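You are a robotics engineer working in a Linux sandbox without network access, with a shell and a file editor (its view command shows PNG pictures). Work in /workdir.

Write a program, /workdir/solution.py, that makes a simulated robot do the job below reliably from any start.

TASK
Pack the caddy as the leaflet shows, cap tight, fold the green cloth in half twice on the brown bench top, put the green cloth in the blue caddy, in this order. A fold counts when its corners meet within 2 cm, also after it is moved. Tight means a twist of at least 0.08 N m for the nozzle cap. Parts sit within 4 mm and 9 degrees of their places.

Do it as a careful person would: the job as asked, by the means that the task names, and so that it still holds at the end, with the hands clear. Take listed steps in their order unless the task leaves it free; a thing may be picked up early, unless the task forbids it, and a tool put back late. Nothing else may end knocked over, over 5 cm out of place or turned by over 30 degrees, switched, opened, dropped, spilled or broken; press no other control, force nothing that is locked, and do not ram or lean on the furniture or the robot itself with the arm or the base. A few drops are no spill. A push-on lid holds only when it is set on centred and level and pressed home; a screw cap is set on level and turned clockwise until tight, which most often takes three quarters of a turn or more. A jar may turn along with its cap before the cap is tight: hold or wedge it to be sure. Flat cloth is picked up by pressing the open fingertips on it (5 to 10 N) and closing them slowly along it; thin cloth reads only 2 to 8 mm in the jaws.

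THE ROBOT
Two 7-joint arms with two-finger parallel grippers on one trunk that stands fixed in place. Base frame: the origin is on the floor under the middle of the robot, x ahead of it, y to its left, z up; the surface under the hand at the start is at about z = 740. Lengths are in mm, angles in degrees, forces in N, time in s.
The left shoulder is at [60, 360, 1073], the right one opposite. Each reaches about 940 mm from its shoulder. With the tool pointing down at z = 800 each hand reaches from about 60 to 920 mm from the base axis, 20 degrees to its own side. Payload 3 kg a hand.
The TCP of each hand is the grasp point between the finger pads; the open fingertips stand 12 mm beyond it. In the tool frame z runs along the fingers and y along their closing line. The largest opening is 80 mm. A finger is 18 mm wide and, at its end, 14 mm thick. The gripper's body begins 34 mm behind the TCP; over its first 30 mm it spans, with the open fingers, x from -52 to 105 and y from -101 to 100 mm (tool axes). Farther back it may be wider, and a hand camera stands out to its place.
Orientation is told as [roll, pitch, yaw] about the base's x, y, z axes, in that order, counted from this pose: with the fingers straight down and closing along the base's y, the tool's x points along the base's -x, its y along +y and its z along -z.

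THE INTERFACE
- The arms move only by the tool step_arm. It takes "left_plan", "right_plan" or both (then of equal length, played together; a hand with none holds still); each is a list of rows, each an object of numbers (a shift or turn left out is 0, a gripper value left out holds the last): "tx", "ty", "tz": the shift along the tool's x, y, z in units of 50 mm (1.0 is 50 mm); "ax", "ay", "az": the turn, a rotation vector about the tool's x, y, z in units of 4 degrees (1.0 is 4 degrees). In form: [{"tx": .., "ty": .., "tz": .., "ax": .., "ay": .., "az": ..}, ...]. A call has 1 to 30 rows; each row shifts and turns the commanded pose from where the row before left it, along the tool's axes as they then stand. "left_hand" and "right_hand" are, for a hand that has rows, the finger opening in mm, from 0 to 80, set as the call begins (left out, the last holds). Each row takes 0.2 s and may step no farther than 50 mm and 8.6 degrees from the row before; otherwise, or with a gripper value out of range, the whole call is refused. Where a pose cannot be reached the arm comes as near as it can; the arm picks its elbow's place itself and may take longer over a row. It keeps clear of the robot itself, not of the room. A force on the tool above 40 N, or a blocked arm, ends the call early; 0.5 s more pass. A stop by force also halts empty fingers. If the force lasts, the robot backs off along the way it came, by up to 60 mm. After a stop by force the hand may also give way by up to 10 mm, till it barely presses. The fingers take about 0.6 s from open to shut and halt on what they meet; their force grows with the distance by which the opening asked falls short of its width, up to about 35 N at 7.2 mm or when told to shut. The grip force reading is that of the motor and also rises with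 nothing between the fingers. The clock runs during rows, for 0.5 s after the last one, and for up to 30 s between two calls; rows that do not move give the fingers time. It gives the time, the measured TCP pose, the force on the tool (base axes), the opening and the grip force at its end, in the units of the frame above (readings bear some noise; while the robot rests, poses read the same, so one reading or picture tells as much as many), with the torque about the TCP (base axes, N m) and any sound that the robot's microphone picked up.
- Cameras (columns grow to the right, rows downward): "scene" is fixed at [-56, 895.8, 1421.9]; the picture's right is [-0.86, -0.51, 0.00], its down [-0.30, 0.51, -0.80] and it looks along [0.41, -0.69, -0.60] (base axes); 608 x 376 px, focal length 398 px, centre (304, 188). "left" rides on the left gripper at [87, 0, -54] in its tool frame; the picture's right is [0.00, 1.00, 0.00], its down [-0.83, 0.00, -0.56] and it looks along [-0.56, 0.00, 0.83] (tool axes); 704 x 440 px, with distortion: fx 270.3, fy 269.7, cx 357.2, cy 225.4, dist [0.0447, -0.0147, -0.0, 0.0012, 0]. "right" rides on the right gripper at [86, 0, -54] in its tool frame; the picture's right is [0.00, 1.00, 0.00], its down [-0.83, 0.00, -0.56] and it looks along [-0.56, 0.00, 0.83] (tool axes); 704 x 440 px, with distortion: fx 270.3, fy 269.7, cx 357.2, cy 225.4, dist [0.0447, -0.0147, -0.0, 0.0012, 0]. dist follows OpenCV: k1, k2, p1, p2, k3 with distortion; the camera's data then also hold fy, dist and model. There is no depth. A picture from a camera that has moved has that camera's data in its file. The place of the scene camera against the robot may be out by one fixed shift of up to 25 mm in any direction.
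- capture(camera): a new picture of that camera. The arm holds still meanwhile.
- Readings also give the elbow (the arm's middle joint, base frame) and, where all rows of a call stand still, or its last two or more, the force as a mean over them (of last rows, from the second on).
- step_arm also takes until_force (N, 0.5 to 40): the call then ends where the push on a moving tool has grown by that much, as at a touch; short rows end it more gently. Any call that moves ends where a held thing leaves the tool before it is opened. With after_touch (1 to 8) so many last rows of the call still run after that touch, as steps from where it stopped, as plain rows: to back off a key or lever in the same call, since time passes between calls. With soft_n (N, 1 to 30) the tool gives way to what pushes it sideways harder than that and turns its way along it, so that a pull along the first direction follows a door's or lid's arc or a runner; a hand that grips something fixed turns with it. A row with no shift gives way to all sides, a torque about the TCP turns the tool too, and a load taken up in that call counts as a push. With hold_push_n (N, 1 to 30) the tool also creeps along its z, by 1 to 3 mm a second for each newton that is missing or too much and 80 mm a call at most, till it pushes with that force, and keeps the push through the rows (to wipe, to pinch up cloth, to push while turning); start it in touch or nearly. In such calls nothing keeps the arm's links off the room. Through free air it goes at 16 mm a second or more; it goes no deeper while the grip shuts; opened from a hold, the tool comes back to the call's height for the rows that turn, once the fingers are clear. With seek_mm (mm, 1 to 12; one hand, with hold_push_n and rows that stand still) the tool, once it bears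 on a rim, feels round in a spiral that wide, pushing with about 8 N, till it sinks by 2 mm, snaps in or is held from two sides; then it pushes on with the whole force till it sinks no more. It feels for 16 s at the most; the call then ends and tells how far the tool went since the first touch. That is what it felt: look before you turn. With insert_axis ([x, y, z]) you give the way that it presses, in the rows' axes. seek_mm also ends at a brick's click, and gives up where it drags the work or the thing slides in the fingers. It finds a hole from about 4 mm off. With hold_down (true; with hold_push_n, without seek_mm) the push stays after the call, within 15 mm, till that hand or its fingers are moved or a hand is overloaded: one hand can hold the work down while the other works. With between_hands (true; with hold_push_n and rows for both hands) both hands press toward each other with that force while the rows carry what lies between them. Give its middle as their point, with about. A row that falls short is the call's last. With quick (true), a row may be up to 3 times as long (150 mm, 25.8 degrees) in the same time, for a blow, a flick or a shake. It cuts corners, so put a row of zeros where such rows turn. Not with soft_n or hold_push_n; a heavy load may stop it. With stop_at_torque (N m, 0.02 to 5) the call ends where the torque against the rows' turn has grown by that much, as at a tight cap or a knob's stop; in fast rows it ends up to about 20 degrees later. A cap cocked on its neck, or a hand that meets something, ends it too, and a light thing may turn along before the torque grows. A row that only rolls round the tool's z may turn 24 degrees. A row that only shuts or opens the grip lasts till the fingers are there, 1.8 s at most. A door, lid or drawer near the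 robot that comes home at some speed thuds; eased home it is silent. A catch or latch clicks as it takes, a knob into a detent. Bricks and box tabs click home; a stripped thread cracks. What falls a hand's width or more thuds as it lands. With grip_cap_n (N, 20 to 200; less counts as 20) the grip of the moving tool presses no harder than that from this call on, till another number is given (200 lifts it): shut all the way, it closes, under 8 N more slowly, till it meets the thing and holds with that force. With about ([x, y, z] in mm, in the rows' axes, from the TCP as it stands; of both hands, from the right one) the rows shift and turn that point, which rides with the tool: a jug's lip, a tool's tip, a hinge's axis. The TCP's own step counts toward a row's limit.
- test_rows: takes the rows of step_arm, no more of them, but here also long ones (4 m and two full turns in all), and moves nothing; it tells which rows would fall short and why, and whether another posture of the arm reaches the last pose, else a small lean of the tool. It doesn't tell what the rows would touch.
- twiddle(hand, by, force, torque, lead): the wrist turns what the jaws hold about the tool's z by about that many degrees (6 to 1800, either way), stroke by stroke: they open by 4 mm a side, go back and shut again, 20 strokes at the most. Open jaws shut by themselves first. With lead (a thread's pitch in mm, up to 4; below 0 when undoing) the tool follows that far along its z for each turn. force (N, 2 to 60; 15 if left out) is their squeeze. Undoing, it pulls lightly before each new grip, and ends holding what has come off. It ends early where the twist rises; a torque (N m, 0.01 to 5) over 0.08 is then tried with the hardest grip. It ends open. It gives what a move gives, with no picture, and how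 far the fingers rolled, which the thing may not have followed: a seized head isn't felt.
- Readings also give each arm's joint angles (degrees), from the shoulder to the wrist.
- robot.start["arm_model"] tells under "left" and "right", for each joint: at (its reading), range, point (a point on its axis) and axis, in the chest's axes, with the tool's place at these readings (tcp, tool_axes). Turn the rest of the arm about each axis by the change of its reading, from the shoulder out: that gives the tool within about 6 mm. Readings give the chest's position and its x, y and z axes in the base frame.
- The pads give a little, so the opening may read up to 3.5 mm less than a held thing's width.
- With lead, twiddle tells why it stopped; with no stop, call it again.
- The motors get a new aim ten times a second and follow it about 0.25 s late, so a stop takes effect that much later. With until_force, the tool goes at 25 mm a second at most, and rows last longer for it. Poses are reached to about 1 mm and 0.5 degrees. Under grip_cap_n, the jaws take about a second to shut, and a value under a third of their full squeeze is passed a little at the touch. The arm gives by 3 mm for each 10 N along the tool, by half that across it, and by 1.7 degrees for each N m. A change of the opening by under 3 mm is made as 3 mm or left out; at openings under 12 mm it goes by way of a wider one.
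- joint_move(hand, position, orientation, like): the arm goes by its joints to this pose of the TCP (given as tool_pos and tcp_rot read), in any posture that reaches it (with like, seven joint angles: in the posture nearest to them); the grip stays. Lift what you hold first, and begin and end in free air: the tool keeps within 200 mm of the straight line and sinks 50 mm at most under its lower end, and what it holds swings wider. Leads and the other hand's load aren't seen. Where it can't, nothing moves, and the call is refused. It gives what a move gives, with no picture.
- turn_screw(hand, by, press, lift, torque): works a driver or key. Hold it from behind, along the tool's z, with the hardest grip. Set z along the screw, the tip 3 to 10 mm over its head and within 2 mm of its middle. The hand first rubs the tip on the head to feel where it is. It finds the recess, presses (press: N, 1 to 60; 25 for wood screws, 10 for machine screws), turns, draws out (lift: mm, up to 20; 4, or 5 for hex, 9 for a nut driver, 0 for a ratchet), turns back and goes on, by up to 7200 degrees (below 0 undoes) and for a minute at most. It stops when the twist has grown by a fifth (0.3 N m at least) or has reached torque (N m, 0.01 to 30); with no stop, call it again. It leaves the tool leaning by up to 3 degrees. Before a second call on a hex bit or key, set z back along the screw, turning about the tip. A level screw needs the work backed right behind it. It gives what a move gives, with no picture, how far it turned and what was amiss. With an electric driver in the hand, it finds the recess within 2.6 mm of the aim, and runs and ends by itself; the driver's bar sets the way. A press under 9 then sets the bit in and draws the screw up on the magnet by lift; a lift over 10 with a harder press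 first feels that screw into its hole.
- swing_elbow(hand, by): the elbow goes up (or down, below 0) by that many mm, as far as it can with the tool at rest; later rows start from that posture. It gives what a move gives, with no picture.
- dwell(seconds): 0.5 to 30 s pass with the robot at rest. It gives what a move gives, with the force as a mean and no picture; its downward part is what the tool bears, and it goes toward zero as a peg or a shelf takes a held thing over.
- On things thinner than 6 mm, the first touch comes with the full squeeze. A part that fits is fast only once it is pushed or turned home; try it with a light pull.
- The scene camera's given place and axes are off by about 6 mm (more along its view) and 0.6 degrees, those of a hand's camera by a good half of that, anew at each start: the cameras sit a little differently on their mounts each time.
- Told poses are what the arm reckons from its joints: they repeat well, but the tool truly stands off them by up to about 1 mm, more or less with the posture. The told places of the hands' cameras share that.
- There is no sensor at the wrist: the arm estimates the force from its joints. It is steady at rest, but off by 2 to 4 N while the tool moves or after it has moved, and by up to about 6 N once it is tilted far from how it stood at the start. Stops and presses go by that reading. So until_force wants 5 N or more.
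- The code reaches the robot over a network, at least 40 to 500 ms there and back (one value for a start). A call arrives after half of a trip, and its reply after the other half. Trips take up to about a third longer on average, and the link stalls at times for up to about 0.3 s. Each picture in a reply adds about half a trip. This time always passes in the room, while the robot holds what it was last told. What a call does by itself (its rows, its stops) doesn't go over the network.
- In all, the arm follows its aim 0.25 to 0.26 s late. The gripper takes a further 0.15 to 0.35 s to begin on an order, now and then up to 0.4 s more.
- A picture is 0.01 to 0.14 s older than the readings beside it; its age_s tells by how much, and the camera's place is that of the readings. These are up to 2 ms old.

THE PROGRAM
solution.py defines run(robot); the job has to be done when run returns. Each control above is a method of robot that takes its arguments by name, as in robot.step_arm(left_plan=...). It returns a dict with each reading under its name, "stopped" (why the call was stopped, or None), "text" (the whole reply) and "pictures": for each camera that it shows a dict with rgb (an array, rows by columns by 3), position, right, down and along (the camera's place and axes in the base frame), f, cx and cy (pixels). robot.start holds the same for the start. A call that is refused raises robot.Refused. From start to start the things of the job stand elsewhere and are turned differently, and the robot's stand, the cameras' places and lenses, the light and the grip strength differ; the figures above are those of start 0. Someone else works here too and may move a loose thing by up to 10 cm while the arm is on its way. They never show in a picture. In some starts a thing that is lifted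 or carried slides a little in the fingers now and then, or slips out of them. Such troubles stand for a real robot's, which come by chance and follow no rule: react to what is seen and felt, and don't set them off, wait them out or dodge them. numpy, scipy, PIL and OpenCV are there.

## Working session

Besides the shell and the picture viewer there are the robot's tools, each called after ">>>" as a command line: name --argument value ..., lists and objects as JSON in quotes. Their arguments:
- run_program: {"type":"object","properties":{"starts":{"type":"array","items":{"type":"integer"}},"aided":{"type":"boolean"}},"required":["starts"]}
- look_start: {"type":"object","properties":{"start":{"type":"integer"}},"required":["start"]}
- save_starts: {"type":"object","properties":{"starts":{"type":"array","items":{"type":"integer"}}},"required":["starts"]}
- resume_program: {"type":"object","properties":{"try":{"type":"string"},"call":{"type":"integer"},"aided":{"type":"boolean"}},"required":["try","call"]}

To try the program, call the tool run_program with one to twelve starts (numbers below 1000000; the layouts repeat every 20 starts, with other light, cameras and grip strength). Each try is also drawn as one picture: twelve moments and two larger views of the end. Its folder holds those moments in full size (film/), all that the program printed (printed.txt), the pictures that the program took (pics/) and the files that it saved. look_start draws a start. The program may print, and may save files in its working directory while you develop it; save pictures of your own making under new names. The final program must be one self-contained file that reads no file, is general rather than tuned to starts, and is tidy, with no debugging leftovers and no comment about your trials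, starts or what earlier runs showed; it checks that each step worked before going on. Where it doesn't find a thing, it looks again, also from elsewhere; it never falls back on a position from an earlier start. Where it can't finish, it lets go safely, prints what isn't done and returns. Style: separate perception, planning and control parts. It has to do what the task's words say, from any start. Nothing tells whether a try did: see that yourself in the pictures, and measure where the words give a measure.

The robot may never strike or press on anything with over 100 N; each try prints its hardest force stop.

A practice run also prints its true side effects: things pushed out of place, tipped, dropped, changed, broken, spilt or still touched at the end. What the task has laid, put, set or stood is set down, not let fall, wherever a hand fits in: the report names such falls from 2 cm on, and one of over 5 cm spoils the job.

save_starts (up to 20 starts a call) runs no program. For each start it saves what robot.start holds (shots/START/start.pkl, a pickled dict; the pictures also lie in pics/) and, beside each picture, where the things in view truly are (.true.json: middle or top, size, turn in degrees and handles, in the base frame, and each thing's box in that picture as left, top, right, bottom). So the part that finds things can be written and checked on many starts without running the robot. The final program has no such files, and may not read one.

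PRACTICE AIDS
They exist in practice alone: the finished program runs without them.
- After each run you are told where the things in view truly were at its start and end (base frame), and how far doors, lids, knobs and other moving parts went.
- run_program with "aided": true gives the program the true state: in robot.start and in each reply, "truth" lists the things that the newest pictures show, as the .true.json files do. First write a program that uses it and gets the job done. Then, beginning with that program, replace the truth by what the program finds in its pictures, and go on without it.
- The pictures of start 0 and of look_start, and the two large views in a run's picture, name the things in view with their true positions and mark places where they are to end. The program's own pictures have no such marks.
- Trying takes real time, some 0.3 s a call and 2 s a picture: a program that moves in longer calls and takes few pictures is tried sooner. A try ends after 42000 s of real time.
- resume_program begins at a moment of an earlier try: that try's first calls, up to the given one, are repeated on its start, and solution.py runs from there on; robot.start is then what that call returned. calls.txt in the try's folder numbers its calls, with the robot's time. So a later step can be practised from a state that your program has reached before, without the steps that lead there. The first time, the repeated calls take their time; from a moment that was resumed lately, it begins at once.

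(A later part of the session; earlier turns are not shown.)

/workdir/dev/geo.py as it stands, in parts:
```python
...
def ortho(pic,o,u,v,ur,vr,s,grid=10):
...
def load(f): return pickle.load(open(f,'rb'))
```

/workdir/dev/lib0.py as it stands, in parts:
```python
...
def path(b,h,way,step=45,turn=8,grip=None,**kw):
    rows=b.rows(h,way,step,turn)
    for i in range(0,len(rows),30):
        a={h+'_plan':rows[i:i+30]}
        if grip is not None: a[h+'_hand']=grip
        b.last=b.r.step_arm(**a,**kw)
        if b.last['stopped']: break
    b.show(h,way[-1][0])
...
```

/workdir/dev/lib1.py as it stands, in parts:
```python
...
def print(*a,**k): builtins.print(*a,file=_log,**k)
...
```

```bash
cd /workdir && cat dev/lib2.py dev/lib3.py dev/e27.py
```

```text
def tool(yaw,tilt=0,roll=0):
    """tilt about the closing line (positive: leans toward its camera's side); roll: lean toward tool +y"""
    R=rot(0,0,yaw); R=turn(R[:,1],-tilt)@R; return turn(R[:,0],roll)@R
def yaw_to(b,h,p,yaw,tilt=0):
    y0,t0=b.yaw[h],b.tilt[h]; p0=b.cmd[h][0]; b.yaw[h]=yaw; b.tilt[h]=tilt
    return [(p0+(p-p0)*k/6,tool(y0+(yaw-y0)*k/6,t0+(tilt-t0)*k/6)) for k in range(1,7)]
def fly(b,h,p,yaw=None,tilt=None,**kw):
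    return b.move({h:yaw_to(b,h,np.array(p,float),b.yaw[h] if yaw is None else yaw,b.tilt[h] if tilt is None else tilt)},**kw)
def touch(b,hs):
    for h in hs: b.go(h,b.cmd[h][0]-UP*25,step=1.5,until_force=5)
def pinch(b,spots,tag,op=40,F=7,z0=762,shut=0,**kw):
    hs=list(spots)
    b.move({h:yaw_to(b,h,np.array([*spots[h][0][:2],850.]),*spots[h][1:]) for h in hs},grip=op)
    b.move({h:[(np.array([*spots[h][0][:2],z]),b.cmd[h][1]) for z in (z0+20,z0)] for h in hs})
    touch(b,hs)
    b.grip(hs,shut,n=4,hold_push_n=F,**kw)
    print('PINCH',tag,[b.last[h+'_grip_width'] for h in hs])
    for k in range(2):
        bad=[h for h in hs if b.last[h+'_grip_width']<1]
        if not bad: break
        b.snap(bad[0],tag+'miss%d'%k); b.shift(bad,UP*12); b.grip(bad,op+10,n=2); touch(b,bad); b.grip(bad,shut,n=4,hold_push_n=F,**kw)
        print('PINCH again',[b.last[h+'_grip_width'] for h in hs])
def pair(b,poses,**kw):
    d=b.cmd['left'][0]-b.cmd['right'][0]; W=np.linalg.norm(d[:2]); a0=np.degrees(np.arctan2(d[1],d[0]))
    p0=b.cmd['right'][0]; ways={h:[] for h in H}; R={h:b.cmd[h][1] for h in H}; ap=a0
    for p,a in poses:
        p=np.array(p,float); n=int(max(1,np.ceil(abs(a-ap)/5)))
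        for k in range(1,n+1):
            q=p0+(p-p0)*k/n; ak=ap+(a-ap)*k/n; T=turn(UP,ak-a0)
            ways['right'].append((q,T@R['right'])); ways['left'].append((q+turn(UP,ak)@[W,0,0],T@R['left']))
        p0,ap=p,a
    for h in H: b.yaw[h]+=ap-a0
    b.move(ways,**kw)
def heading(b):
    d=b.cmd['left'][0]-b.cmd['right'][0]; return np.degrees(np.arctan2(d[1],d[0]))
def dirv(a): return np.array([np.cos(np.radians(a)),np.sin(np.radians(a)),0])
def ang(v): return np.degrees(np.arctan2(v[1],v[0]))
def mirror(P,Q):
    P=np.array(P)[:,:2]; Q=np.array(Q)[:,:2]; o=(P.mean(0)+Q.mean(0))/2
    zp=(P-o)@[1,1j]; zq=(Q-o)@[1,1j]; a=np.angle((zp*zq).sum())/2; n=np.array([-np.sin(a),np.cos(a),0])
    return np.array([*o,741]),n*np.sign(n[:2]@(Q-P).mean(0))
def spread(c): return round(np.linalg.norm(c[:,None]-c[None],axis=2).max(),1)
def see(b,tag,cams=('right',)):
    for c in cams: r=b.snap(c,tag+c[0])
    b.truth=r['truth']; return cloth(r,tag)
def state(b,tag):
    t=find(b.last['truth'],'green cloth')
    if not t: print('ST',tag,'unseen'); return
    c=np.array(t[0]['own_corners']); print('ST',tag,c.astype(int).tolist(),'spread',spread(c),'w',[b.last[h+'_grip_width'] for h in H]); return c
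def adopt(b):
    """yaw and tilt of the hands as they stand"""
    b.yaw={};b.tilt={}
    for h in H:
        R=b.cmd[h][1]; y=ang(R[:,1])-90; p=b.cmd[h][0]; az=ang(p-[60,360 if h=='left' else -360,0]); mid=az+(-45 if h=='left' else 45)
        b.yaw[h]=(y-mid+180)%360-180+mid; b.tilt[h]=np.degrees(np.arcsin(-R[2,0]))
def lay(b,hs,out,L,end,lean=8,zend=25,floor=740,drag=10,step=20):
    """hanging cloth of length L below the TCP; the first hand ends at end"""
    end=np.array([*end[:2],0.]); ax=np.cross(UP,out); start=end-out*(L-15+drag)
    off={h:(b.cmd[h][0]-b.cmd[hs[0]][0])*[1,1,0] for h in hs}; R={h:b.cmd[h][1] for h in hs}
    pts=[(-25,L+22,0),(15,L-8,0),(L*.5+drag/2,L*.5+8,lean/2),(L-42+drag,zend+22,lean),(L-15+drag,zend,lean)]
    b.move({h:[(start+out*s+UP*(floor+z)+off[h],turn(ax,t)@R[h]) for s,z,t in pts] for h in hs},step=step)
    return R
def letgo(b,hs,out,R,op=60):
    b.grip(hs,op,n=2)
    b.move({h:[(b.cmd[h][0]+out*5+UP*30,b.cmd[h][1]),(b.cmd[h][0]+out*5+UP*110,R[h])] for h in hs})
def edge_pose(psi,p,s):
    z=dirv(psi)*np.cos(np.radians(p))-UP*np.sin(np.radians(p)); y=s*(dirv(psi)*np.sin(np.radians(p))+UP*np.cos(np.radians(p)))
    return np.array([np.cross(y,z),y,z]).T
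def outline(b):
    t=find(b.last['truth'],'green cloth')[0]; return np.array(t['corners'])
def lean(yaw,x=0,y=0):
    """tool at this yaw whose wrist leans toward +x and +y by these angles"""
    return turn([0,1,0],x)@turn([-1,0,0],y)@rot(0,0,yaw)
def P(*a): return np.array(a,float)
def posture(b,h,p,R,d=0):
    """joint move to the pose, with the arm's plane turned by d from the wrist's bearing"""
    a=b.arm[h]; p=np.array(p,float); az=ang(p-210*R[:,2]-a.point[0]); q0=np.array(b.last[h+'_joint angles']); best=None
    for q5 in (0,80,-80):
        for q7 in (-140,-50,50):
            q=a.ik(p,R,[az+d,20,-d,125,q5,45,q7],free=range(1,7))
            if q is None: continue
            c=abs(q[2]+d)+abs(q[4])*.3-np.minimum(q-a.lo,a.hi-q).min()
            if best is None or c<best[0]: best=c,q
    q=best[1]; r=b.r.joint_move(hand=h,position=p.tolist(),orientation=rpy(R).tolist(),like=q.tolist())
    b.last=r; b.cmd[h]=b.pose(h); print('like',q.round().astype(int)); b.show(h,b.cmd[h][0]-p)
def drag(b,s,yaw,e,T=0,op=60,h='right'):
    b.move({h:[(P(s[0],s[1],830),tool(yaw)),(P(s[0],s[1],768),tool(yaw))]},grip=op)
    touch(b,[h]); z=b.cmd[h][0][2]
    b.move({h:[b.cmd[h]]*2+[(P(*(s+(e-s)*k/4)[:2],z),tool(yaw+T*k/4)) for k in range(1,5)]},step=14,hold_push_n=6)
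    b.shift([h],UP*80)
def clamp(b,K,edge,tag,z=749,deep=15,roll=45):
    R=lean(-5,0,-roll); x=edge-16
    b.move({'right':[(P(x,K-50,830),R),(P(x,K-50,z-5),R)]},grip=72)
    see(b,tag+'0')
    b.move({'right':[(P(x,K+deep,z-5),R),(P(x,K+deep,z),R)]},step=20); b.grip(['right'],0,n=4)
    print('CLAMP',b.last['right_grip_width']); return see(b,tag+'1')
SG={'right':1,'left':-1}
LAY=[(420,-60),(570,-110),(570,-110),(520,-110),(470,-160),(520,-160),(520,-60),(470,-210),(520,-110),(520,-210),(570,-210),(570,-210),(470,-110),(570,-160),(620,-160),(570,-60),(470,-110),(520,-210),(470,-110),(520,-160)]
def slerp(R,Q,t): return R@Rot.from_rotvec(Rot.from_matrix(R.T@Q).as_rotvec()*t).as_matrix()
def flat(v): return np.array(v,float)*[1,1,0]
def unroll(c,edge):
    c=np.array(c,float); 
    if c[2]<738: c[0]=edge-np.hypot(edge-c[0],741-c[2])
    return flat(c)
def settle(b,h,p,R,seed,d=None):
    a=b.arm[h]; seed=list(seed)
    if d is not None: seed[0]=ang(p-210*R[:,2]-a.point[0])+d; seed[2]=-d
    q=a.ik(p,R,seed,free=range(0 if d is None else 1,7),n=200)
    b.last=b.r.joint_move(hand=h,position=p.tolist(),orientation=rpy(R).tolist(),like=q.tolist()); b.cmd[h]=b.pose(h); print('like',q.round().astype(int)); b.show(h,b.cmd[h][0]-p)
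def slide(b,s,e,T,via=None):
    v=flat(s)-[60,-360,0]; r=np.linalg.norm(v); az=ang(v); t=float(np.clip((r-750)*.35,0,32)); y0=az+(180 if T<-45 else 0)
    if t==0: y0=-T
    R=lambda k: tool(y0+T*k,(-t if T<-45 else min(t,20))*max(0,1-k*1.5))
    if np.linalg.norm(flat(b.cmd['right'][0]-s))>80 or abs(T)>45: posture(b,'right',P(s[0],s[1],850),R(0),-15)
    b.move({'right':[(P(s[0],s[1],800),R(0)),(P(s[0],s[1],766),R(0))]},grip=72)
    touch(b,['right']); z=b.cmd['right'][0][2]; m=e if via is None else via
    b.move({'right':[b.cmd['right']]*2+[(P(*(s+(m-s)*k/6)[:2],z),R(k/6)) for k in range(1,7)]+([] if via is None else [(P(e[0],e[1],z),R(1))])},step=16,hold_push_n=6)
    b.shift(['right'],UP*80)
def to_edge(b,get,edge,yl,tag,over=28,tries=2):
    for k in range(tries+1):
        r,l=get(); W=np.linalg.norm(l-r); T=(90-ang(l-r)+180)%360-180; u=unit(l-r)
        print('EDGE',tag,r-[edge,0,0],l-[edge,yl,0],round(T,1))
        if max(abs(r[0]-edge+over),abs(l[0]-edge+over))<7 and abs(l[1]-yl)<25: return
        if k==tries: return
        if abs(l[1]-yl)<20 and abs(T)<10: yl=l[1]
        inw=np.cross(u,UP); ins=over+(22 if abs(T)<45 else 40); a=W/2 if edge>260 else 55; e=P(edge-over+ins,yl-W+a,0)
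        slide(b,r+u*a+inw*ins,e,T,e+[70,0,0] if abs(T)>45 else None); see(b,tag+str(k))
def clamp2(b,r,l,edge,tag,z=747,deep=22,p=20):
    y={'right':r[1],'left':l[1]}; R={h:edge_pose(82*SG[h],p,SG[h]) for h in H}; x=edge-16
    settle(b,'right',P(max(x,330),y['right']-70,870),R['right'],[42,20,5,135,130,40,-69],0)
    settle(b,'left',P(max(x,380),max(y['left']+70,480),880),R['left'],[38,6,-75,151,50,66,-67])
    b.move({h:[(P(x,y[h]-SG[h]*50,842),R[h]),(P(x,y[h]-SG[h]*40,z),R[h])] for h in H},grip=72)
    b.move({h:[(P(x,y[h]+SG[h]*deep,z),R[h])] for h in H},step=20); see(b,tag+'0',H); b.grip(H,0,n=4)
    print('CLAMP',[b.last[h+'_grip_width'] for h in H]); see(b,tag+'1',H)
    return R
def peel(b,R,R1,spread=0):
    p0={h:b.cmd[h][0] for h in H}
    b.move({h:[(p0[h]+[dx,-SG[h]*spread*k,dz],slerp(R[h],R1[h],k)) for dx,dz,k in [(0,82,0),(30,102,.5),(70,112,1),(105,115,1)]] for h in H},step=20)
SH={'left':P(60,360,0),'right':P(60,-360,0)}
def enter(b,h,way,q=None):
    if q is None:
        r=b.arm[h].best_posture(way) or b.arm[h].best_posture(way[:1]); q=r[0][1]; print('plan',h,round(r[0][0],1),q.round().astype(int),'->',r[0][2][1][-1].round().astype(int))
    p,R=way[0]
    for k in range(3):
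        try: b.last=b.r.joint_move(hand=h,position=p.tolist(),orientation=rpy(R).tolist(),like=q.tolist()); break
        except b.r.Refused as e:
            print('REFUSED',e)
            if k==2: raise SystemExit
            c,Q,_,_=b.arm[h].chain(q*.6+.4*np.array(b.last[h+'_joint angles'])); c[2]=max(c[2],950)
            try: b.last=b.r.joint_move(hand=h,position=c.tolist(),orientation=rpy(Q).tolist(),like=(q*.6+.4*np.array(b.last[h+'_joint angles'])).tolist())
            except b.r.Refused as e: print('REFUSED mid',e)
    b.cmd[h]=b.pose(h); b.show(h,b.cmd[h][0]-p)
def park(b,h): enter(b,h,[(P(480,560,1000) if h=='left' else P(480,-120,1000),tool(0))])
def spin(b,s,e,T,y0,over=0):
    h='left' if min(np.linalg.norm(flat(v)-SH['left']) for v in (s,e))>=400 else 'right'
    o='left' if h=='right' else 'right'
    if b.cmd[o][0][2]<990: park(b,o)
    mid=ang(s-SH[h])+(-45 if h=='left' else 45); y0=(y0+T/2-mid+90)%180-90+mid-T/2
    m=P(min(max(s[0],e[0]),e[0]+55),e[1],0); To=T+np.sign(T)*over; n=int(abs(T)//15+1)
    way=lambda z:[(P(*(s+(m-s)*k/n)[:2],z),tool(y0+To*k/n)) for k in range(1,n+1)]+[(P(e[0],e[1],z),tool(y0+T))]
    enter(b,h,[(P(s[0],s[1],820),tool(y0)),(P(s[0],s[1],764),tool(y0))]+way(756))
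    b.move({h:[(P(s[0],s[1],764),tool(y0))]},grip=78)
    touch(b,[h]); z=b.cmd[h][0][2]
    b.move({h:[b.cmd[h]]*2+way(z)},step=14,hold_push_n=6)
    b.shift([h],UP*130); return h
PSI={'left':81,'right':81}; YW=[30]
def edge_way(edge,y,h,z=747):
    psi=81 if h=="left" or edge>320 else 82.5 if edge>270 else 86; R=edge_pose(psi*SG[h],20,SG[h]); x=edge-18-2*(psi-81)
    return [(P(x,y-SG[h]*66,842),R),(P(x,y-SG[h]*62,z),R),(P(x,y,z),R)]
def fold_way(p0,R,h,pull,L):
    R1=tool(-90*SG[h],-45); R3=turn([0,1,0],-10)@R1
    return [(p0+[dx-pull,-SG[h]*3*k,dz],turn(UP,YW[0]*y*(h=='right'))@slerp(R,R1,k)) for dx,dz,k,y in [(0,82,0,0),(35,88,.3,.7),(95,95,1,1),(L*.45,115,1,.8),(L-110,55,1,.2),(L-50,18,1,0)]]+[(p0+[L-pull,0,18],R3),(p0+[L-50-pull,0,130],R3)]
def carry_way(p0,R,h,cx,y2):
    R1=tool(-90*SG[h],-45); R2=tool(-90*SG[h],-32 if h=='right' else -45)
    return [(p0+[dx,-SG[h]*3*k,dz],turn(UP,YW[0]*y*(h=='right'))@slerp(R,R1,k)) for dx,dz,k,y in [(0,82,0,0),(35,90,.3,.7),(100,130,1,1),(160,245,1,.8)]]+[(P(cx+x,y2,z),R2) for x,z in [(95,997),(108,951),(85,926),(25,860),(-30,802),(-55,778),(-95,778),(-100,810),(-40,900)]]
def choose(b,cx,cy,kind,W,L=0):
    best=None
    for yl in range(int(max(cy+230+W,250)),int(cy+560),15):
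        for pull in ((0,35,70) if kind=='fold' and cx>500 else (0,)):
            w={h:edge_way(cx-175,yl-22 if h=='left' else yl-W+22,h) for h in H}
            c=pull*.05+best_pair(b.arm,{h:w[h]+(fold_way(*w[h][-1],h,pull,L) if kind=='fold' else carry_way(*w[h][-1],h,cx,cy+47-SG[h]*61)) for h in H})[0]
            if best is None or c<best[0]: best=c,yl,pull
        if yl>best[1]+45 and best[0]<900: break
    print('CHOOSE',kind,best); return best[1:]
def clamp3(b,r,l,edge,tag,rest,z=747,deep=22):
    w={h:edge_way(edge,c[1]+SG[h]*deep,h,z) for h,c in (('right',r),('left',l))}
    c,q,g=best_pair(b.arm,{h:w[h]+rest(*w[h][-1],h) for h in H}); print('pair',c,q,g)
    if q is None: c,q,g=best_pair(b.arm,w); print('pair',c,q,g)
    for h in ('right','left'): enter(b,h,w[h],q[h])
    b.move({h:[w[h][1]] for h in H},grip=80,step=16)
    b.move({h:[w[h][2]] for h in H},step=20); see(b,tag+'0',H); b.grip(H,0,n=4)
    print('CLAMP',[b.last[h+'_grip_width'] for h in H]); see(b,tag+'1',H)
    if min(b.last[h+'_grip_width'] for h in H)<1: raise SystemExit
    return {h:rest(*w[h][-1],h) for h in H}
def fold1_ways(pts,R,u,mid,head,out,L):
    """pts: pinch points; u: direction right->left; crease ends at mid along head"""
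    W=np.linalg.norm(pts['left']-pts['right']); T=turn(UP,head-ang(u)); ax=np.cross(UP,out); w={}
    for h in H:
        e=mid-SG[h]*dirv(head)*W/2-out*10; s=e-out*(L-5)
        w[h]=[(pts[h]+UP*z,R[h]) for z in (850,762,740+L+25)]+[(s+out*d+UP*(740+z),turn(ax,t)@T@R[h]) for d,z,t in [(-25,L+22,0),(15,L-8,0),(L*.5+5,L*.5+8,4),(L-32,47,8),(L-5,25,8)]]+[(e+out*5+UP*875,T@R[h])]
    return w
def plan_fold1(b,c,cx,cy,B):
    A_,B_,C_,D_=map(flat,c); o=(A_+B_+C_+D_)/4; best=None
    u=(C_+D_-A_-B_)/2 if B else (A_+D_-B_-C_)/2; hw=np.linalg.norm(u)/2-20; u=unit(u); pts={h:o-SG[h]*u*hw for h in H}; th=ang(u)
    if B:
        for tr in (-18,0,25):
            for tl in (0,25):
                for xc in {max(cx+35,500),max(cx+35,480)}:
                    w=fold1_ways(pts,{'right':tool(th+180,-tr),'left':tool(th,-tl)},u,P(xc,cy+365,0),0,P(0,1,0),162); r=best_pair(b.arm,w); k=r[0]+(abs(tr)+tl)*.1
                    if best is None or k<best[0]: best=k,r[1],w,(tr,tl,xc,r[2])
    else:
        for tr in (0,18):
            for xa in (max(590,cx+50),570):
                w=fold1_ways(pts,{'right':tool(th,-tr),'left':tool(th)},u,P(xa,cy+360,0),90,P(1,0,0),202); r=best_pair(b.arm,w); k=r[0]+tr*.2+(xa==570)*5
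                if best is None or k<best[0]: best=k,r[1],w,(tr,xa,r[2])
    print('PLAN1',round(best[0]),best[1],best[3]); return best[1:3]
def run(robot):
    b=Bot(robot); adopt(b); n=start_no()//20; b.arm={h:Arm(robot.start,h) for h in H}
    cx,cy=LAY[start_no()%20]; edge=cx-175; OV=29+3*(edge<270); B=n%2==0; W,L=(160,400) if B else (200,320); v=n//2
    own=lambda: np.array(find(b.last['truth'],'green cloth')[0]['own_corners'])
    near=lambda g: unroll(outline(b)[np.argmin(np.linalg.norm(flat(outline(b))-g,axis=1))],edge)
    if STAGE<2:
        q,w=plan_fold1(b,cloth(robot.start),cx,cy,B)
        for h in H: enter(b,h,w[h],q[h])
        b.move({h:[w[h][1]] for h in H},grip=50); touch(b,H); b.grip(H,0,n=4,hold_push_n=8); print('PINCH',[b.last[h+'_grip_width'] for h in H])
        for k in range(2):
            bad=[h for h in H if b.last[h+'_grip_width']<1]
            if bad: b.shift(bad,UP*12); b.grip(bad,60,n=2); touch(b,bad); b.grip(bad,0,n=4,hold_push_n=8); print('PINCH again',[b.last[h+'_grip_width'] for h in H])
        b.move({h:w[h][2:4] for h in H},step=30,rest=2); b.move({h:w[h][4:8] for h in H},step=20); b.grip(H,60,n=2)
        b.move({h:[(b.cmd[h][0]+UP*30,b.cmd[h][1]),w[h][8]] for h in H})
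        c=see(b,'a2',H); print('FOLD1',*((c[1]-c[0],c[2]-c[3]) if B else (c[1]-c[2],c[0]-c[3])))
    yl,pull=choose(b,cx,cy,'fold',W,L)
    side=-1 if B or v%2 else 1
    if STAGE<3:
        A_,B_,C_,D_=map(flat,own()); u=unit(C_+D_-A_-B_ if B else A_+D_-B_-C_); s=(A_+B_+C_+D_)/4+np.cross(u,UP)*(-80 if B else 100)
        if B: h=spin(b,s-u*30,P(edge-OV+170,yl-80,0),-ang(u),ang(u),0)
        else: h=spin(b,s,P(edge-OV+160,yl-100,0),(0 if side>0 else 180)-ang(u),ang(u),5)
        see(b,'b',[h])
    if STAGE<4:
        c=own(); i=np.argsort(c[:,0]); K=unroll(c[i[:2]].mean(0),edge); E=near(K-[0,side*(W-2),0]); print('EDGE',K-[edge,0,0],E-[edge,0,0],yl,flat(c[i[2:]].mean(0))-K,'droop',c[i[:2],2])
        hk='left' if side>0 else 'right'
        w=clamp3(b,*([E,K][::side]),edge,'c',lambda p,R,h:fold_way(p,R,h,pull,L)); hem=b.cmd[hk][0][0]-own()[i[:2],0].mean(); ins=SG[hk]*(b.cmd[hk][0][1]-own()[i[:2],1].mean()); print('hem',hem,'ins',ins)
        b.move({h:w[h][:5] for h in H},step=22); Wh=b.cmd['left'][0][1]-b.cmd['right'][0][1]; back=hem+[24,18,30][v%3]
        for k in range(2):
            see(b,'d%d'%k,[hk]); K2=flat(own()[i[2:]].mean(0)); E2=near(K2-[0,side*(W-2),0]); u=unit(K2-E2)*side; inw=np.cross(u,UP); th=ang(u)-90; print('far',K2,E2)
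            if abs(th)>8: u=P(0,1,0); inw=P(1,0,0); th=0
            R1={h:tool(-90*SG[h]+th,-45) for h in H}
            b.move({h:[(K2-side*u*(ins-3+Wh*(h!=hk))-inw*(back+8*(k==0))+UP*(770 if k==0 else 765),R1[h])] for h in H},step=18,rest=1)
        see(b,'d2',[hk]); b.grip(H,18,n=2); state(b,'open'); R3={h:turn(u,-10)@R1[h] for h in H}
        b.move({h:[(b.cmd[h][0]+inw*50,R3[h]),(b.cmd[h][0]+inw*50+UP*30,R3[h]),(b.cmd[h][0]+UP*130,R3[h])] for h in H},step=15)
        c=see(b,'d3',[hk]); print('FOLD2',spread(c),(c-c[i[2]])[i].round().tolist())
    if spread(own())>32: return
    yl,pull=choose(b,cx,cy,'carry',160)
    if STAGE<5:
        K=flat(own().mean(0))
        if B: E=near(K+[0,158,0]); u=unit(E-K); s=(K+E)/2-np.cross(u,UP)*100; T=270-ang(u)
        else: N=near(K-[160,0,0]); u=unit(K-N); s=(K+N)/2+np.cross(u,UP)*100*side; T=90*side-ang(u)
        h=spin(b,s,P(edge-OV+100,yl-80,0),T,ang(u),3); see(b,'e',[h])
    sd=1 if B else side
    K=unroll(own().mean(0),edge); E=near(K-[0,158*sd,0]); print('EDGE',E-[edge,0,0],K-[edge,0,0],'spread',spread(own()),'droop',own()[:,2])
    w=clamp3(b,*([E,K][::sd]),edge,'f',lambda p,R,h:carry_way(p,R,h,cx,cy+47-SG[h]*(abs(K-E)[1]-38)/2),z=749); print('spread',spread(own()))
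    b.move({h:w[h][:5] for h in H},step=24,rest=2); see(b,'g0',['scene','left'])
    b.move({h:w[h][5:10] for h in H},step=20,rest=1)
    see(b,'g1',['left']); b.grip(['right'],18,n=2); b.grip(['left'],18,n=2)
    b.move({h:w[h][10:] for h in H},step=15)
    c=see(b,'g2',['left']); print('FINAL',spread(c),(c-[cx,cy+35,0]).tolist())
```

```bash
cd /workdir && ls runs/002_start0 && python3 - <<'E'
import sys; sys.path.insert(0,'dev')
from geo import *
for i in range(6):
    d=load(f'runs/002_start0/top{i}.pkl'); p=d['pic']; print(i,np.round(p['position']),np.round(p['along'],2))
import json
for t in d['truth']: print(t)
E
```

```text
calls.txt
film
film.png
leaf0.pkl
leaf0.png
leaf1.pkl
leaf1.png
leaf2.pkl
leaf2.png
leaf3.pkl
leaf3.png
leaf4.pkl
leaf4.png
leaf5.pkl
leaf5.png
leaf6.pkl
leaf6.png
pics
printed.txt
solution.py
top0.pkl
top0.png
top1.pkl
top1.png
top2.pkl
top2.png
top3.pkl
top3.png
top4.pkl
top4.png
top5.pkl
top5.png
0 [ 401. -160. 1039.] [ 0.07  0.01 -1.  ]
1 [ 352. -160.  968.] [ 0.07 -0.01 -1.  ]
2 [ 213. -219. 1002.] [ 0.56 -0.   -0.83]
3 [ 484. -219.  953.] [ 0.57 -0.   -0.82]
4 [ 482. -162.  882.] [ 0.57 -0.   -0.82]
5 [ 614. -323.  951.] [ 0.56  0.   -0.83]
{'name': 'square bottle', 'centre': [741.0, -323.0, 795.0], 'size': [44.0, 44.0, 110.0], 'yaw': -169.0, 'tilt': 0, 'foot_top_z': [740.0, 850.0]}
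{'name': 'round brush', 'centre': [453.0, -270.0, 808.0], 'size': [22.0, 22.0, 126.0], 'yaw': -90.0, 'tilt': 0, 'foot_top_z': [745.0, 871.0]}
{'name': 'flat pencil', 'centre': [407.0, -270.0, 806.0], 'size': [14.0, 8.0, 122.0], 'yaw': -90.0, 'tilt': 0, 'foot_top_z': [745.0, 867.0]}
{'name': 'clamp pad', 'centre': [301.0, -324.0, 770.0], 'size': [40.0, 12.0, 60.0], 'yaw': -11.0, 'tilt': 0, 'foot_top_z': [740.0, 800.0]}
{'name': 'clamp pad', 'centre': [604.0, -280.0, 770.0], 'size': [40.0, 12.0, 60.0], 'yaw': -74.0, 'tilt': 0, 'foot_top_z': [740.0, 800.0]}
{'name': 'nozzle cap', 'centre': [601.0, -163.0, 755.0], 'size': [30.0, 30.0, 40.0], 'yaw': -84.0, 'tilt': 90, 'foot_top_z': [740.0, 770.0]}
{'name': 'green cloth', 'centre': [484.0, 323.0, 741.0], 'corners': [[262.0, 192.0, 741.0], [662.0, 142.0, 741.0], [698.0, 462.0, 741.0], [299.0, 512.0, 741.0]], 'top_z': 741.0, 'own_corners': [[299.0, 512.0, 741.0], [262.0, 192.0, 741.0], [662.0, 142.0, 741.0], [698.0, 462.0, 741.0]], 'lies_open': 1.0}
{'name': 'brown bench top', 'top': [595.0, 135.0, 740.0], 'size': [900.0, 680.0], 'yaw': -90.0}
{'name': 'blue caddy', 'top': [420.0, -25.0, 746.0], 'size': [214.0, 250.0], 'yaw': -90.0}
{'name': 'tip block', 'centre': [563.0, -390.0, 760.0], 'size': [51.0, 137.0, 40.0], 'yaw': -90.0, 'tilt': 0, 'foot_top_z': [740.0, 780.0]}
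{'name': 'root block', 'centre': [578.0, -465.0, 757.0], 'size': [20.0, 167.0, 34.0], 'yaw': -90.0, 'tilt': 0, 'foot_top_z': [740.0, 774.0]}
{'name': 'leaflet', 'centre': [793.0, -24.0, 873.0], 'size': [420.0, 193.0, 265.0], 'yaw': -90.0, 'tilt': 0, 'foot_top_z': [740.0, 1005.0]}
{'name': 'hinge bracket', 'centre': [548.0, -566.0, 754.0], 'size': [18.0, 76.0, 28.0], 'yaw': -90.0, 'tilt': 0, 'foot_top_z': [740.0, 768.0]}
{'name': 'clamp screw', 'centre': [587.0, 648.0, 831.0], 'size': [44.0, 11.0, 86.0], 'yaw': -90.0, 'tilt': 0, 'foot_top_z': [788.0, 874.0]}
{'name': 'green rib', 'centre': [371.0, -372.0, 761.0], 'size': [6.0, 155.0, 34.0], 'yaw': -90.0, 'tilt': 0, 'foot_top_z': [744.0, 778.0]}
{'name': 'upright c-clamp', 'centre': [570.0, 648.0, 793.0], 'size': [16.0, 49.0, 93.0], 'yaw': -90.0, 'tilt': 0, 'foot_top_z': [747.0, 840.0]}
```

```bash
cd /workdir && python3 - <<'E'
import json
for n in (0,6,3):
    t=json.load(open(f'shots/{n}/pics/000_scene.true.json'))
    t=t if isinstance(t,list) else t.get('things',t)
    for x in t: print(n,x)
    print()
E
```

```text
0 {'name': 'square bottle', 'centre': [741.0, -323.0, 795.0], 'size': [44.0, 44.0, 110.0], 'yaw': -169.0, 'tilt': 0, 'foot_top_z': [740.0, 850.0], 'box': [281, 80, 296, 110]}
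0 {'name': 'round brush', 'centre': [453.0, -270.0, 808.0], 'size': [22.0, 22.0, 126.0], 'yaw': -90.0, 'tilt': 0, 'foot_top_z': [745.0, 871.0], 'box': [347, 94, 354, 124]}
0 {'name': 'flat pencil', 'centre': [407.0, -270.0, 806.0], 'size': [14.0, 8.0, 122.0], 'yaw': -90.0, 'tilt': 0, 'foot_top_z': [745.0, 867.0], 'box': [360, 98, 365, 127]}
0 {'name': 'clamp pad', 'centre': [301.0, -324.0, 770.0], 'size': [40.0, 12.0, 60.0], 'yaw': -11.0, 'tilt': 0, 'foot_top_z': [740.0, 800.0], 'box': [390, 115, 403, 131]}
0 {'name': 'clamp pad', 'centre': [604.0, -280.0, 770.0], 'size': [40.0, 12.0, 60.0], 'yaw': -74.0, 'tilt': 0, 'foot_top_z': [740.0, 800.0], 'box': [311, 102, 317, 122]}
0 {'name': 'nozzle cap', 'centre': [601.0, -163.0, 755.0], 'size': [30.0, 30.0, 40.0], 'yaw': -84.0, 'tilt': 90, 'foot_top_z': [740.0, 770.0], 'box': [292, 125, 302, 135]}
0 {'name': 'green cloth', 'centre': [484.0, 323.0, 741.0], 'corners': [[262.0, 192.0, 741.0], [662.0, 142.0, 741.0], [698.0, 462.0, 741.0], [299.0, 512.0, 741.0]], 'top_z': 741.0, 'own_corners': [[299.0, 512.0, 741.0], [262.0, 192.0, 741.0], [662.0, 142.0, 741.0], [698.0, 462.0, 741.0]], 'lies_open': 1.0, 'box': [140, 169, 339, 303]}
0 {'name': 'brown bench top', 'top': [595.0, 135.0, 740.0], 'size': [900.0, 680.0], 'yaw': -90.0}
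0 {'name': 'blue caddy', 'top': [420.0, -25.0, 746.0], 'size': [214.0, 250.0], 'yaw': -90.0}
0 {'name': 'tip block', 'centre': [563.0, -390.0, 760.0], 'size': [51.0, 137.0, 40.0], 'yaw': -90.0, 'tilt': 0, 'foot_top_z': [740.0, 780.0], 'box': [319, 99, 354, 116]}
0 {'name': 'root block', 'centre': [578.0, -465.0, 757.0], 'size': [20.0, 167.0, 34.0], 'yaw': -90.0, 'tilt': 0, 'foot_top_z': [740.0, 774.0], 'box': [323, 92, 363, 107]}
0 {'name': 'green rib', 'centre': [371.0, -372.0, 761.0], 'size': [6.0, 155.0, 34.0], 'yaw': -90.0, 'tilt': 0, 'foot_top_z': [744.0, 778.0], 'box': [364, 112, 392, 124]}
0 {'name': 'blue caddy', 'centre': [420.0, -60.0, 761.0], 'size': [296.0, 262.0, 42.0], 'yaw': -90.0, 'tilt': 0, 'foot_top_z': [740.0, 782.0], 'box': [269, 120, 385, 195]}
0 {'name': 'leaflet', 'centre': [793.0, -24.0, 873.0], 'size': [420.0, 193.0, 265.0], 'yaw': -90.0, 'tilt': 0, 'foot_top_z': [740.0, 1005.0], 'box': [156, 56, 286, 173]}
0 {'name': 'black rib', 'centre': [366.0, -409.0, 761.0], 'size': [6.0, 144.0, 34.0], 'yaw': -90.0, 'tilt': 0, 'foot_top_z': [744.0, 778.0], 'box': [369, 108, 403, 118]}
0 {'name': 'hinge bracket', 'centre': [548.0, -520.0, 754.0], 'size': [18.0, 76.0, 28.0], 'yaw': -90.0, 'tilt': 0, 'foot_top_z': [740.0, 768.0]}

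6 {'name': 'square bottle', 'centre': [671.0, -266.0, 795.0], 'size': [44.0, 44.0, 110.0], 'yaw': 62.0, 'tilt': 0, 'foot_top_z': [740.0, 850.0], 'box': [444, 167, 476, 197]}
6 {'name': 'round brush', 'centre': [553.0, -270.0, 808.0], 'size': [22.0, 22.0, 126.0], 'yaw': -90.0, 'tilt': 0, 'foot_top_z': [745.0, 871.0], 'box': [441, 213, 463, 230]}
6 {'name': 'flat pencil', 'centre': [507.0, -270.0, 806.0], 'size': [14.0, 8.0, 122.0], 'yaw': -90.0, 'tilt': 0, 'foot_top_z': [745.0, 867.0], 'box': [436, 235, 453, 246]}
6 {'name': 'clamp pad', 'centre': [760.0, -288.0, 770.0], 'size': [40.0, 12.0, 60.0], 'yaw': -23.0, 'tilt': 0, 'foot_top_z': [740.0, 800.0], 'box': [466, 146, 483, 166]}
6 {'name': 'clamp pad', 'centre': [562.0, -349.0, 746.0], 'size': [40.0, 12.0, 60.0], 'yaw': 22.0, 'tilt': 90, 'foot_top_z': [740.0, 752.0], 'box': [460, 228, 487, 244]}
6 {'name': 'nozzle cap', 'centre': [749.0, -201.0, 755.0], 'size': [30.0, 30.0, 40.0], 'yaw': -135.0, 'tilt': 90, 'foot_top_z': [740.0, 770.0], 'box': [433, 141, 445, 157]}
6 {'name': 'green cloth', 'centre': [571.0, 364.0, 741.0], 'corners': [[349.0, 234.0, 741.0], [748.0, 183.0, 741.0], [785.0, 502.0, 741.0], [386.0, 553.0, 741.0]], 'top_z': 741.0, 'own_corners': [[386.0, 553.0, 741.0], [349.0, 234.0, 741.0], [748.0, 183.0, 741.0], [785.0, 502.0, 741.0]], 'lies_open': 1.0, 'box': [127, 80, 307, 227]}
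6 {'name': 'brown bench top', 'top': [695.0, 135.0, 740.0], 'size': [900.0, 680.0], 'yaw': -90.0}
6 {'name': 'blue caddy', 'top': [520.0, -25.0, 746.0], 'size': [214.0, 250.0], 'yaw': -90.0}
6 {'name': 'tip block', 'centre': [663.0, -390.0, 760.0], 'size': [51.0, 137.0, 40.0], 'yaw': -90.0, 'tilt': 0, 'foot_top_z': [740.0, 780.0], 'box': [482, 202, 499, 232]}
6 {'name': 'green rib', 'centre': [471.0, -372.0, 761.0], 'size': [6.0, 155.0, 34.0], 'yaw': -90.0, 'tilt': 0, 'foot_top_z': [744.0, 778.0], 'box': [462, 243, 484, 303]}
6 {'name': 'root block', 'centre': [678.0, -465.0, 757.0], 'size': [20.0, 167.0, 34.0], 'yaw': -90.0, 'tilt': 0, 'foot_top_z': [740.0, 774.0]}
6 {'name': 'black rib', 'centre': [466.0, -409.0, 761.0], 'size': [6.0, 144.0, 34.0], 'yaw': -90.0, 'tilt': 0, 'foot_top_z': [744.0, 778.0], 'box': [476, 253, 497, 309]}
6 {'name': 'red rib', 'centre': [477.0, -446.0, 761.0], 'size': [6.0, 165.0, 34.0], 'yaw': -90.0, 'tilt': 0, 'foot_top_z': [744.0, 778.0], 'box': [491, 260, 511, 315]}
6 {'name': 'blue rib', 'centre': [469.0, -483.0, 761.0], 'size': [6.0, 149.0, 34.0], 'yaw': -90.0, 'tilt': 0, 'foot_top_z': [744.0, 778.0], 'box': [506, 287, 521, 321]}
6 {'name': 'hinge bracket', 'centre': [648.0, -520.0, 754.0], 'size': [18.0, 76.0, 28.0], 'yaw': -90.0, 'tilt': 0, 'foot_top_z': [740.0, 768.0], 'box': [545, 220, 556, 234]}

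3 {'name': 'square bottle', 'centre': [709.0, -182.0, 795.0], 'size': [44.0, 44.0, 110.0], 'yaw': 178.0, 'tilt': 0, 'foot_top_z': [740.0, 850.0], 'box': [249, 99, 267, 123]}
3 {'name': 'round brush', 'centre': [553.0, -320.0, 808.0], 'size': [22.0, 22.0, 126.0], 'yaw': -90.0, 'tilt': 0, 'foot_top_z': [745.0, 871.0], 'box': [309, 81, 314, 101]}
3 {'name': 'flat pencil', 'centre': [507.0, -320.0, 806.0], 'size': [14.0, 8.0, 122.0], 'yaw': -90.0, 'tilt': 0, 'foot_top_z': [745.0, 867.0], 'box': [321, 94, 325, 106]}
3 {'name': 'clamp pad', 'centre': [523.0, -282.0, 770.0], 'size': [40.0, 12.0, 60.0], 'yaw': 5.0, 'tilt': 0, 'foot_top_z': [740.0, 800.0], 'box': [309, 103, 321, 116]}
3 {'name': 'clamp pad', 'centre': [417.0, -320.0, 775.0], 'size': [40.0, 12.0, 60.0], 'yaw': -90.0, 'tilt': 0, 'foot_top_z': [745.0, 805.0], 'box': [341, 102, 350, 118]}
3 {'name': 'nozzle cap', 'centre': [757.0, -294.0, 755.0], 'size': [30.0, 30.0, 40.0], 'yaw': -111.0, 'tilt': 90, 'foot_top_z': [740.0, 770.0], 'box': [255, 83, 265, 93]}
3 {'name': 'green cloth', 'centre': [595.0, 295.0, 741.0], 'corners': [[363.0, 421.0, 741.0], [421.0, 105.0, 741.0], [818.0, 174.0, 741.0], [759.0, 490.0, 741.0]], 'top_z': 741.0, 'own_corners': [[363.0, 421.0, 741.0], [421.0, 105.0, 741.0], [818.0, 174.0, 741.0], [759.0, 490.0, 741.0]], 'lies_open': 1.0, 'box': [159, 187, 284, 307]}
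3 {'name': 'brown bench top', 'top': [695.0, 85.0, 740.0], 'size': [900.0, 680.0], 'yaw': -90.0}
3 {'name': 'blue caddy', 'top': [520.0, -75.0, 746.0], 'size': [214.0, 250.0], 'yaw': -90.0}
3 {'name': 'green rib', 'centre': [471.0, -422.0, 761.0], 'size': [6.0, 155.0, 34.0], 'yaw': -90.0, 'tilt': 0, 'foot_top_z': [744.0, 778.0], 'box': [330, 79, 361, 96]}
3 {'name': 'blue caddy', 'centre': [520.0, -110.0, 761.0], 'size': [296.0, 262.0, 42.0], 'yaw': -90.0, 'tilt': 0, 'foot_top_z': [740.0, 782.0], 'box': [258, 101, 346, 193]}
3 {'name': 'black rib', 'centre': [466.0, -459.0, 761.0], 'size': [6.0, 144.0, 34.0], 'yaw': -90.0, 'tilt': 0, 'foot_top_z': [744.0, 778.0], 'box': [334, 72, 365, 88]}
3 {'name': 'red rib', 'centre': [476.0, -496.0, 761.0], 'size': [6.0, 165.0, 34.0], 'yaw': -90.0, 'tilt': 0, 'foot_top_z': [744.0, 778.0], 'box': [338, 64, 346, 72]}
3 {'name': 'tip block', 'centre': [662.0, -441.0, 760.0], 'size': [51.0, 137.0, 40.0], 'yaw': -90.0, 'tilt': 0, 'foot_top_z': [740.0, 780.0], 'box': [281, 55, 315, 79]}
3 {'name': 'blue rib', 'centre': [469.0, -533.0, 761.0], 'size': [6.0, 149.0, 34.0], 'yaw': -90.0, 'tilt': 0, 'foot_top_z': [744.0, 778.0]}
3 {'name': 'white rib', 'centre': [464.0, -570.0, 761.0], 'size': [6.0, 139.0, 34.0], 'yaw': -90.0, 'tilt': 0, 'foot_top_z': [744.0, 778.0]}
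```

```bash
cd /workdir && python3 - <<'E'
import sys; sys.path.insert(0,'dev')
from geo import *
ims=[]
for i,z in ((0,782),(1,782)):
    d=load(f'runs/002_start0/top{i}.pkl'); p=d['pic']
    ims.append(ortho(p,[420,-60,z],[1,0,0],[0,1,0],(-145,145),(-245,-50),4.5))
cv2.imwrite('dev/v.png',np.vstack(ims))
E
```

```text
(no output)
```

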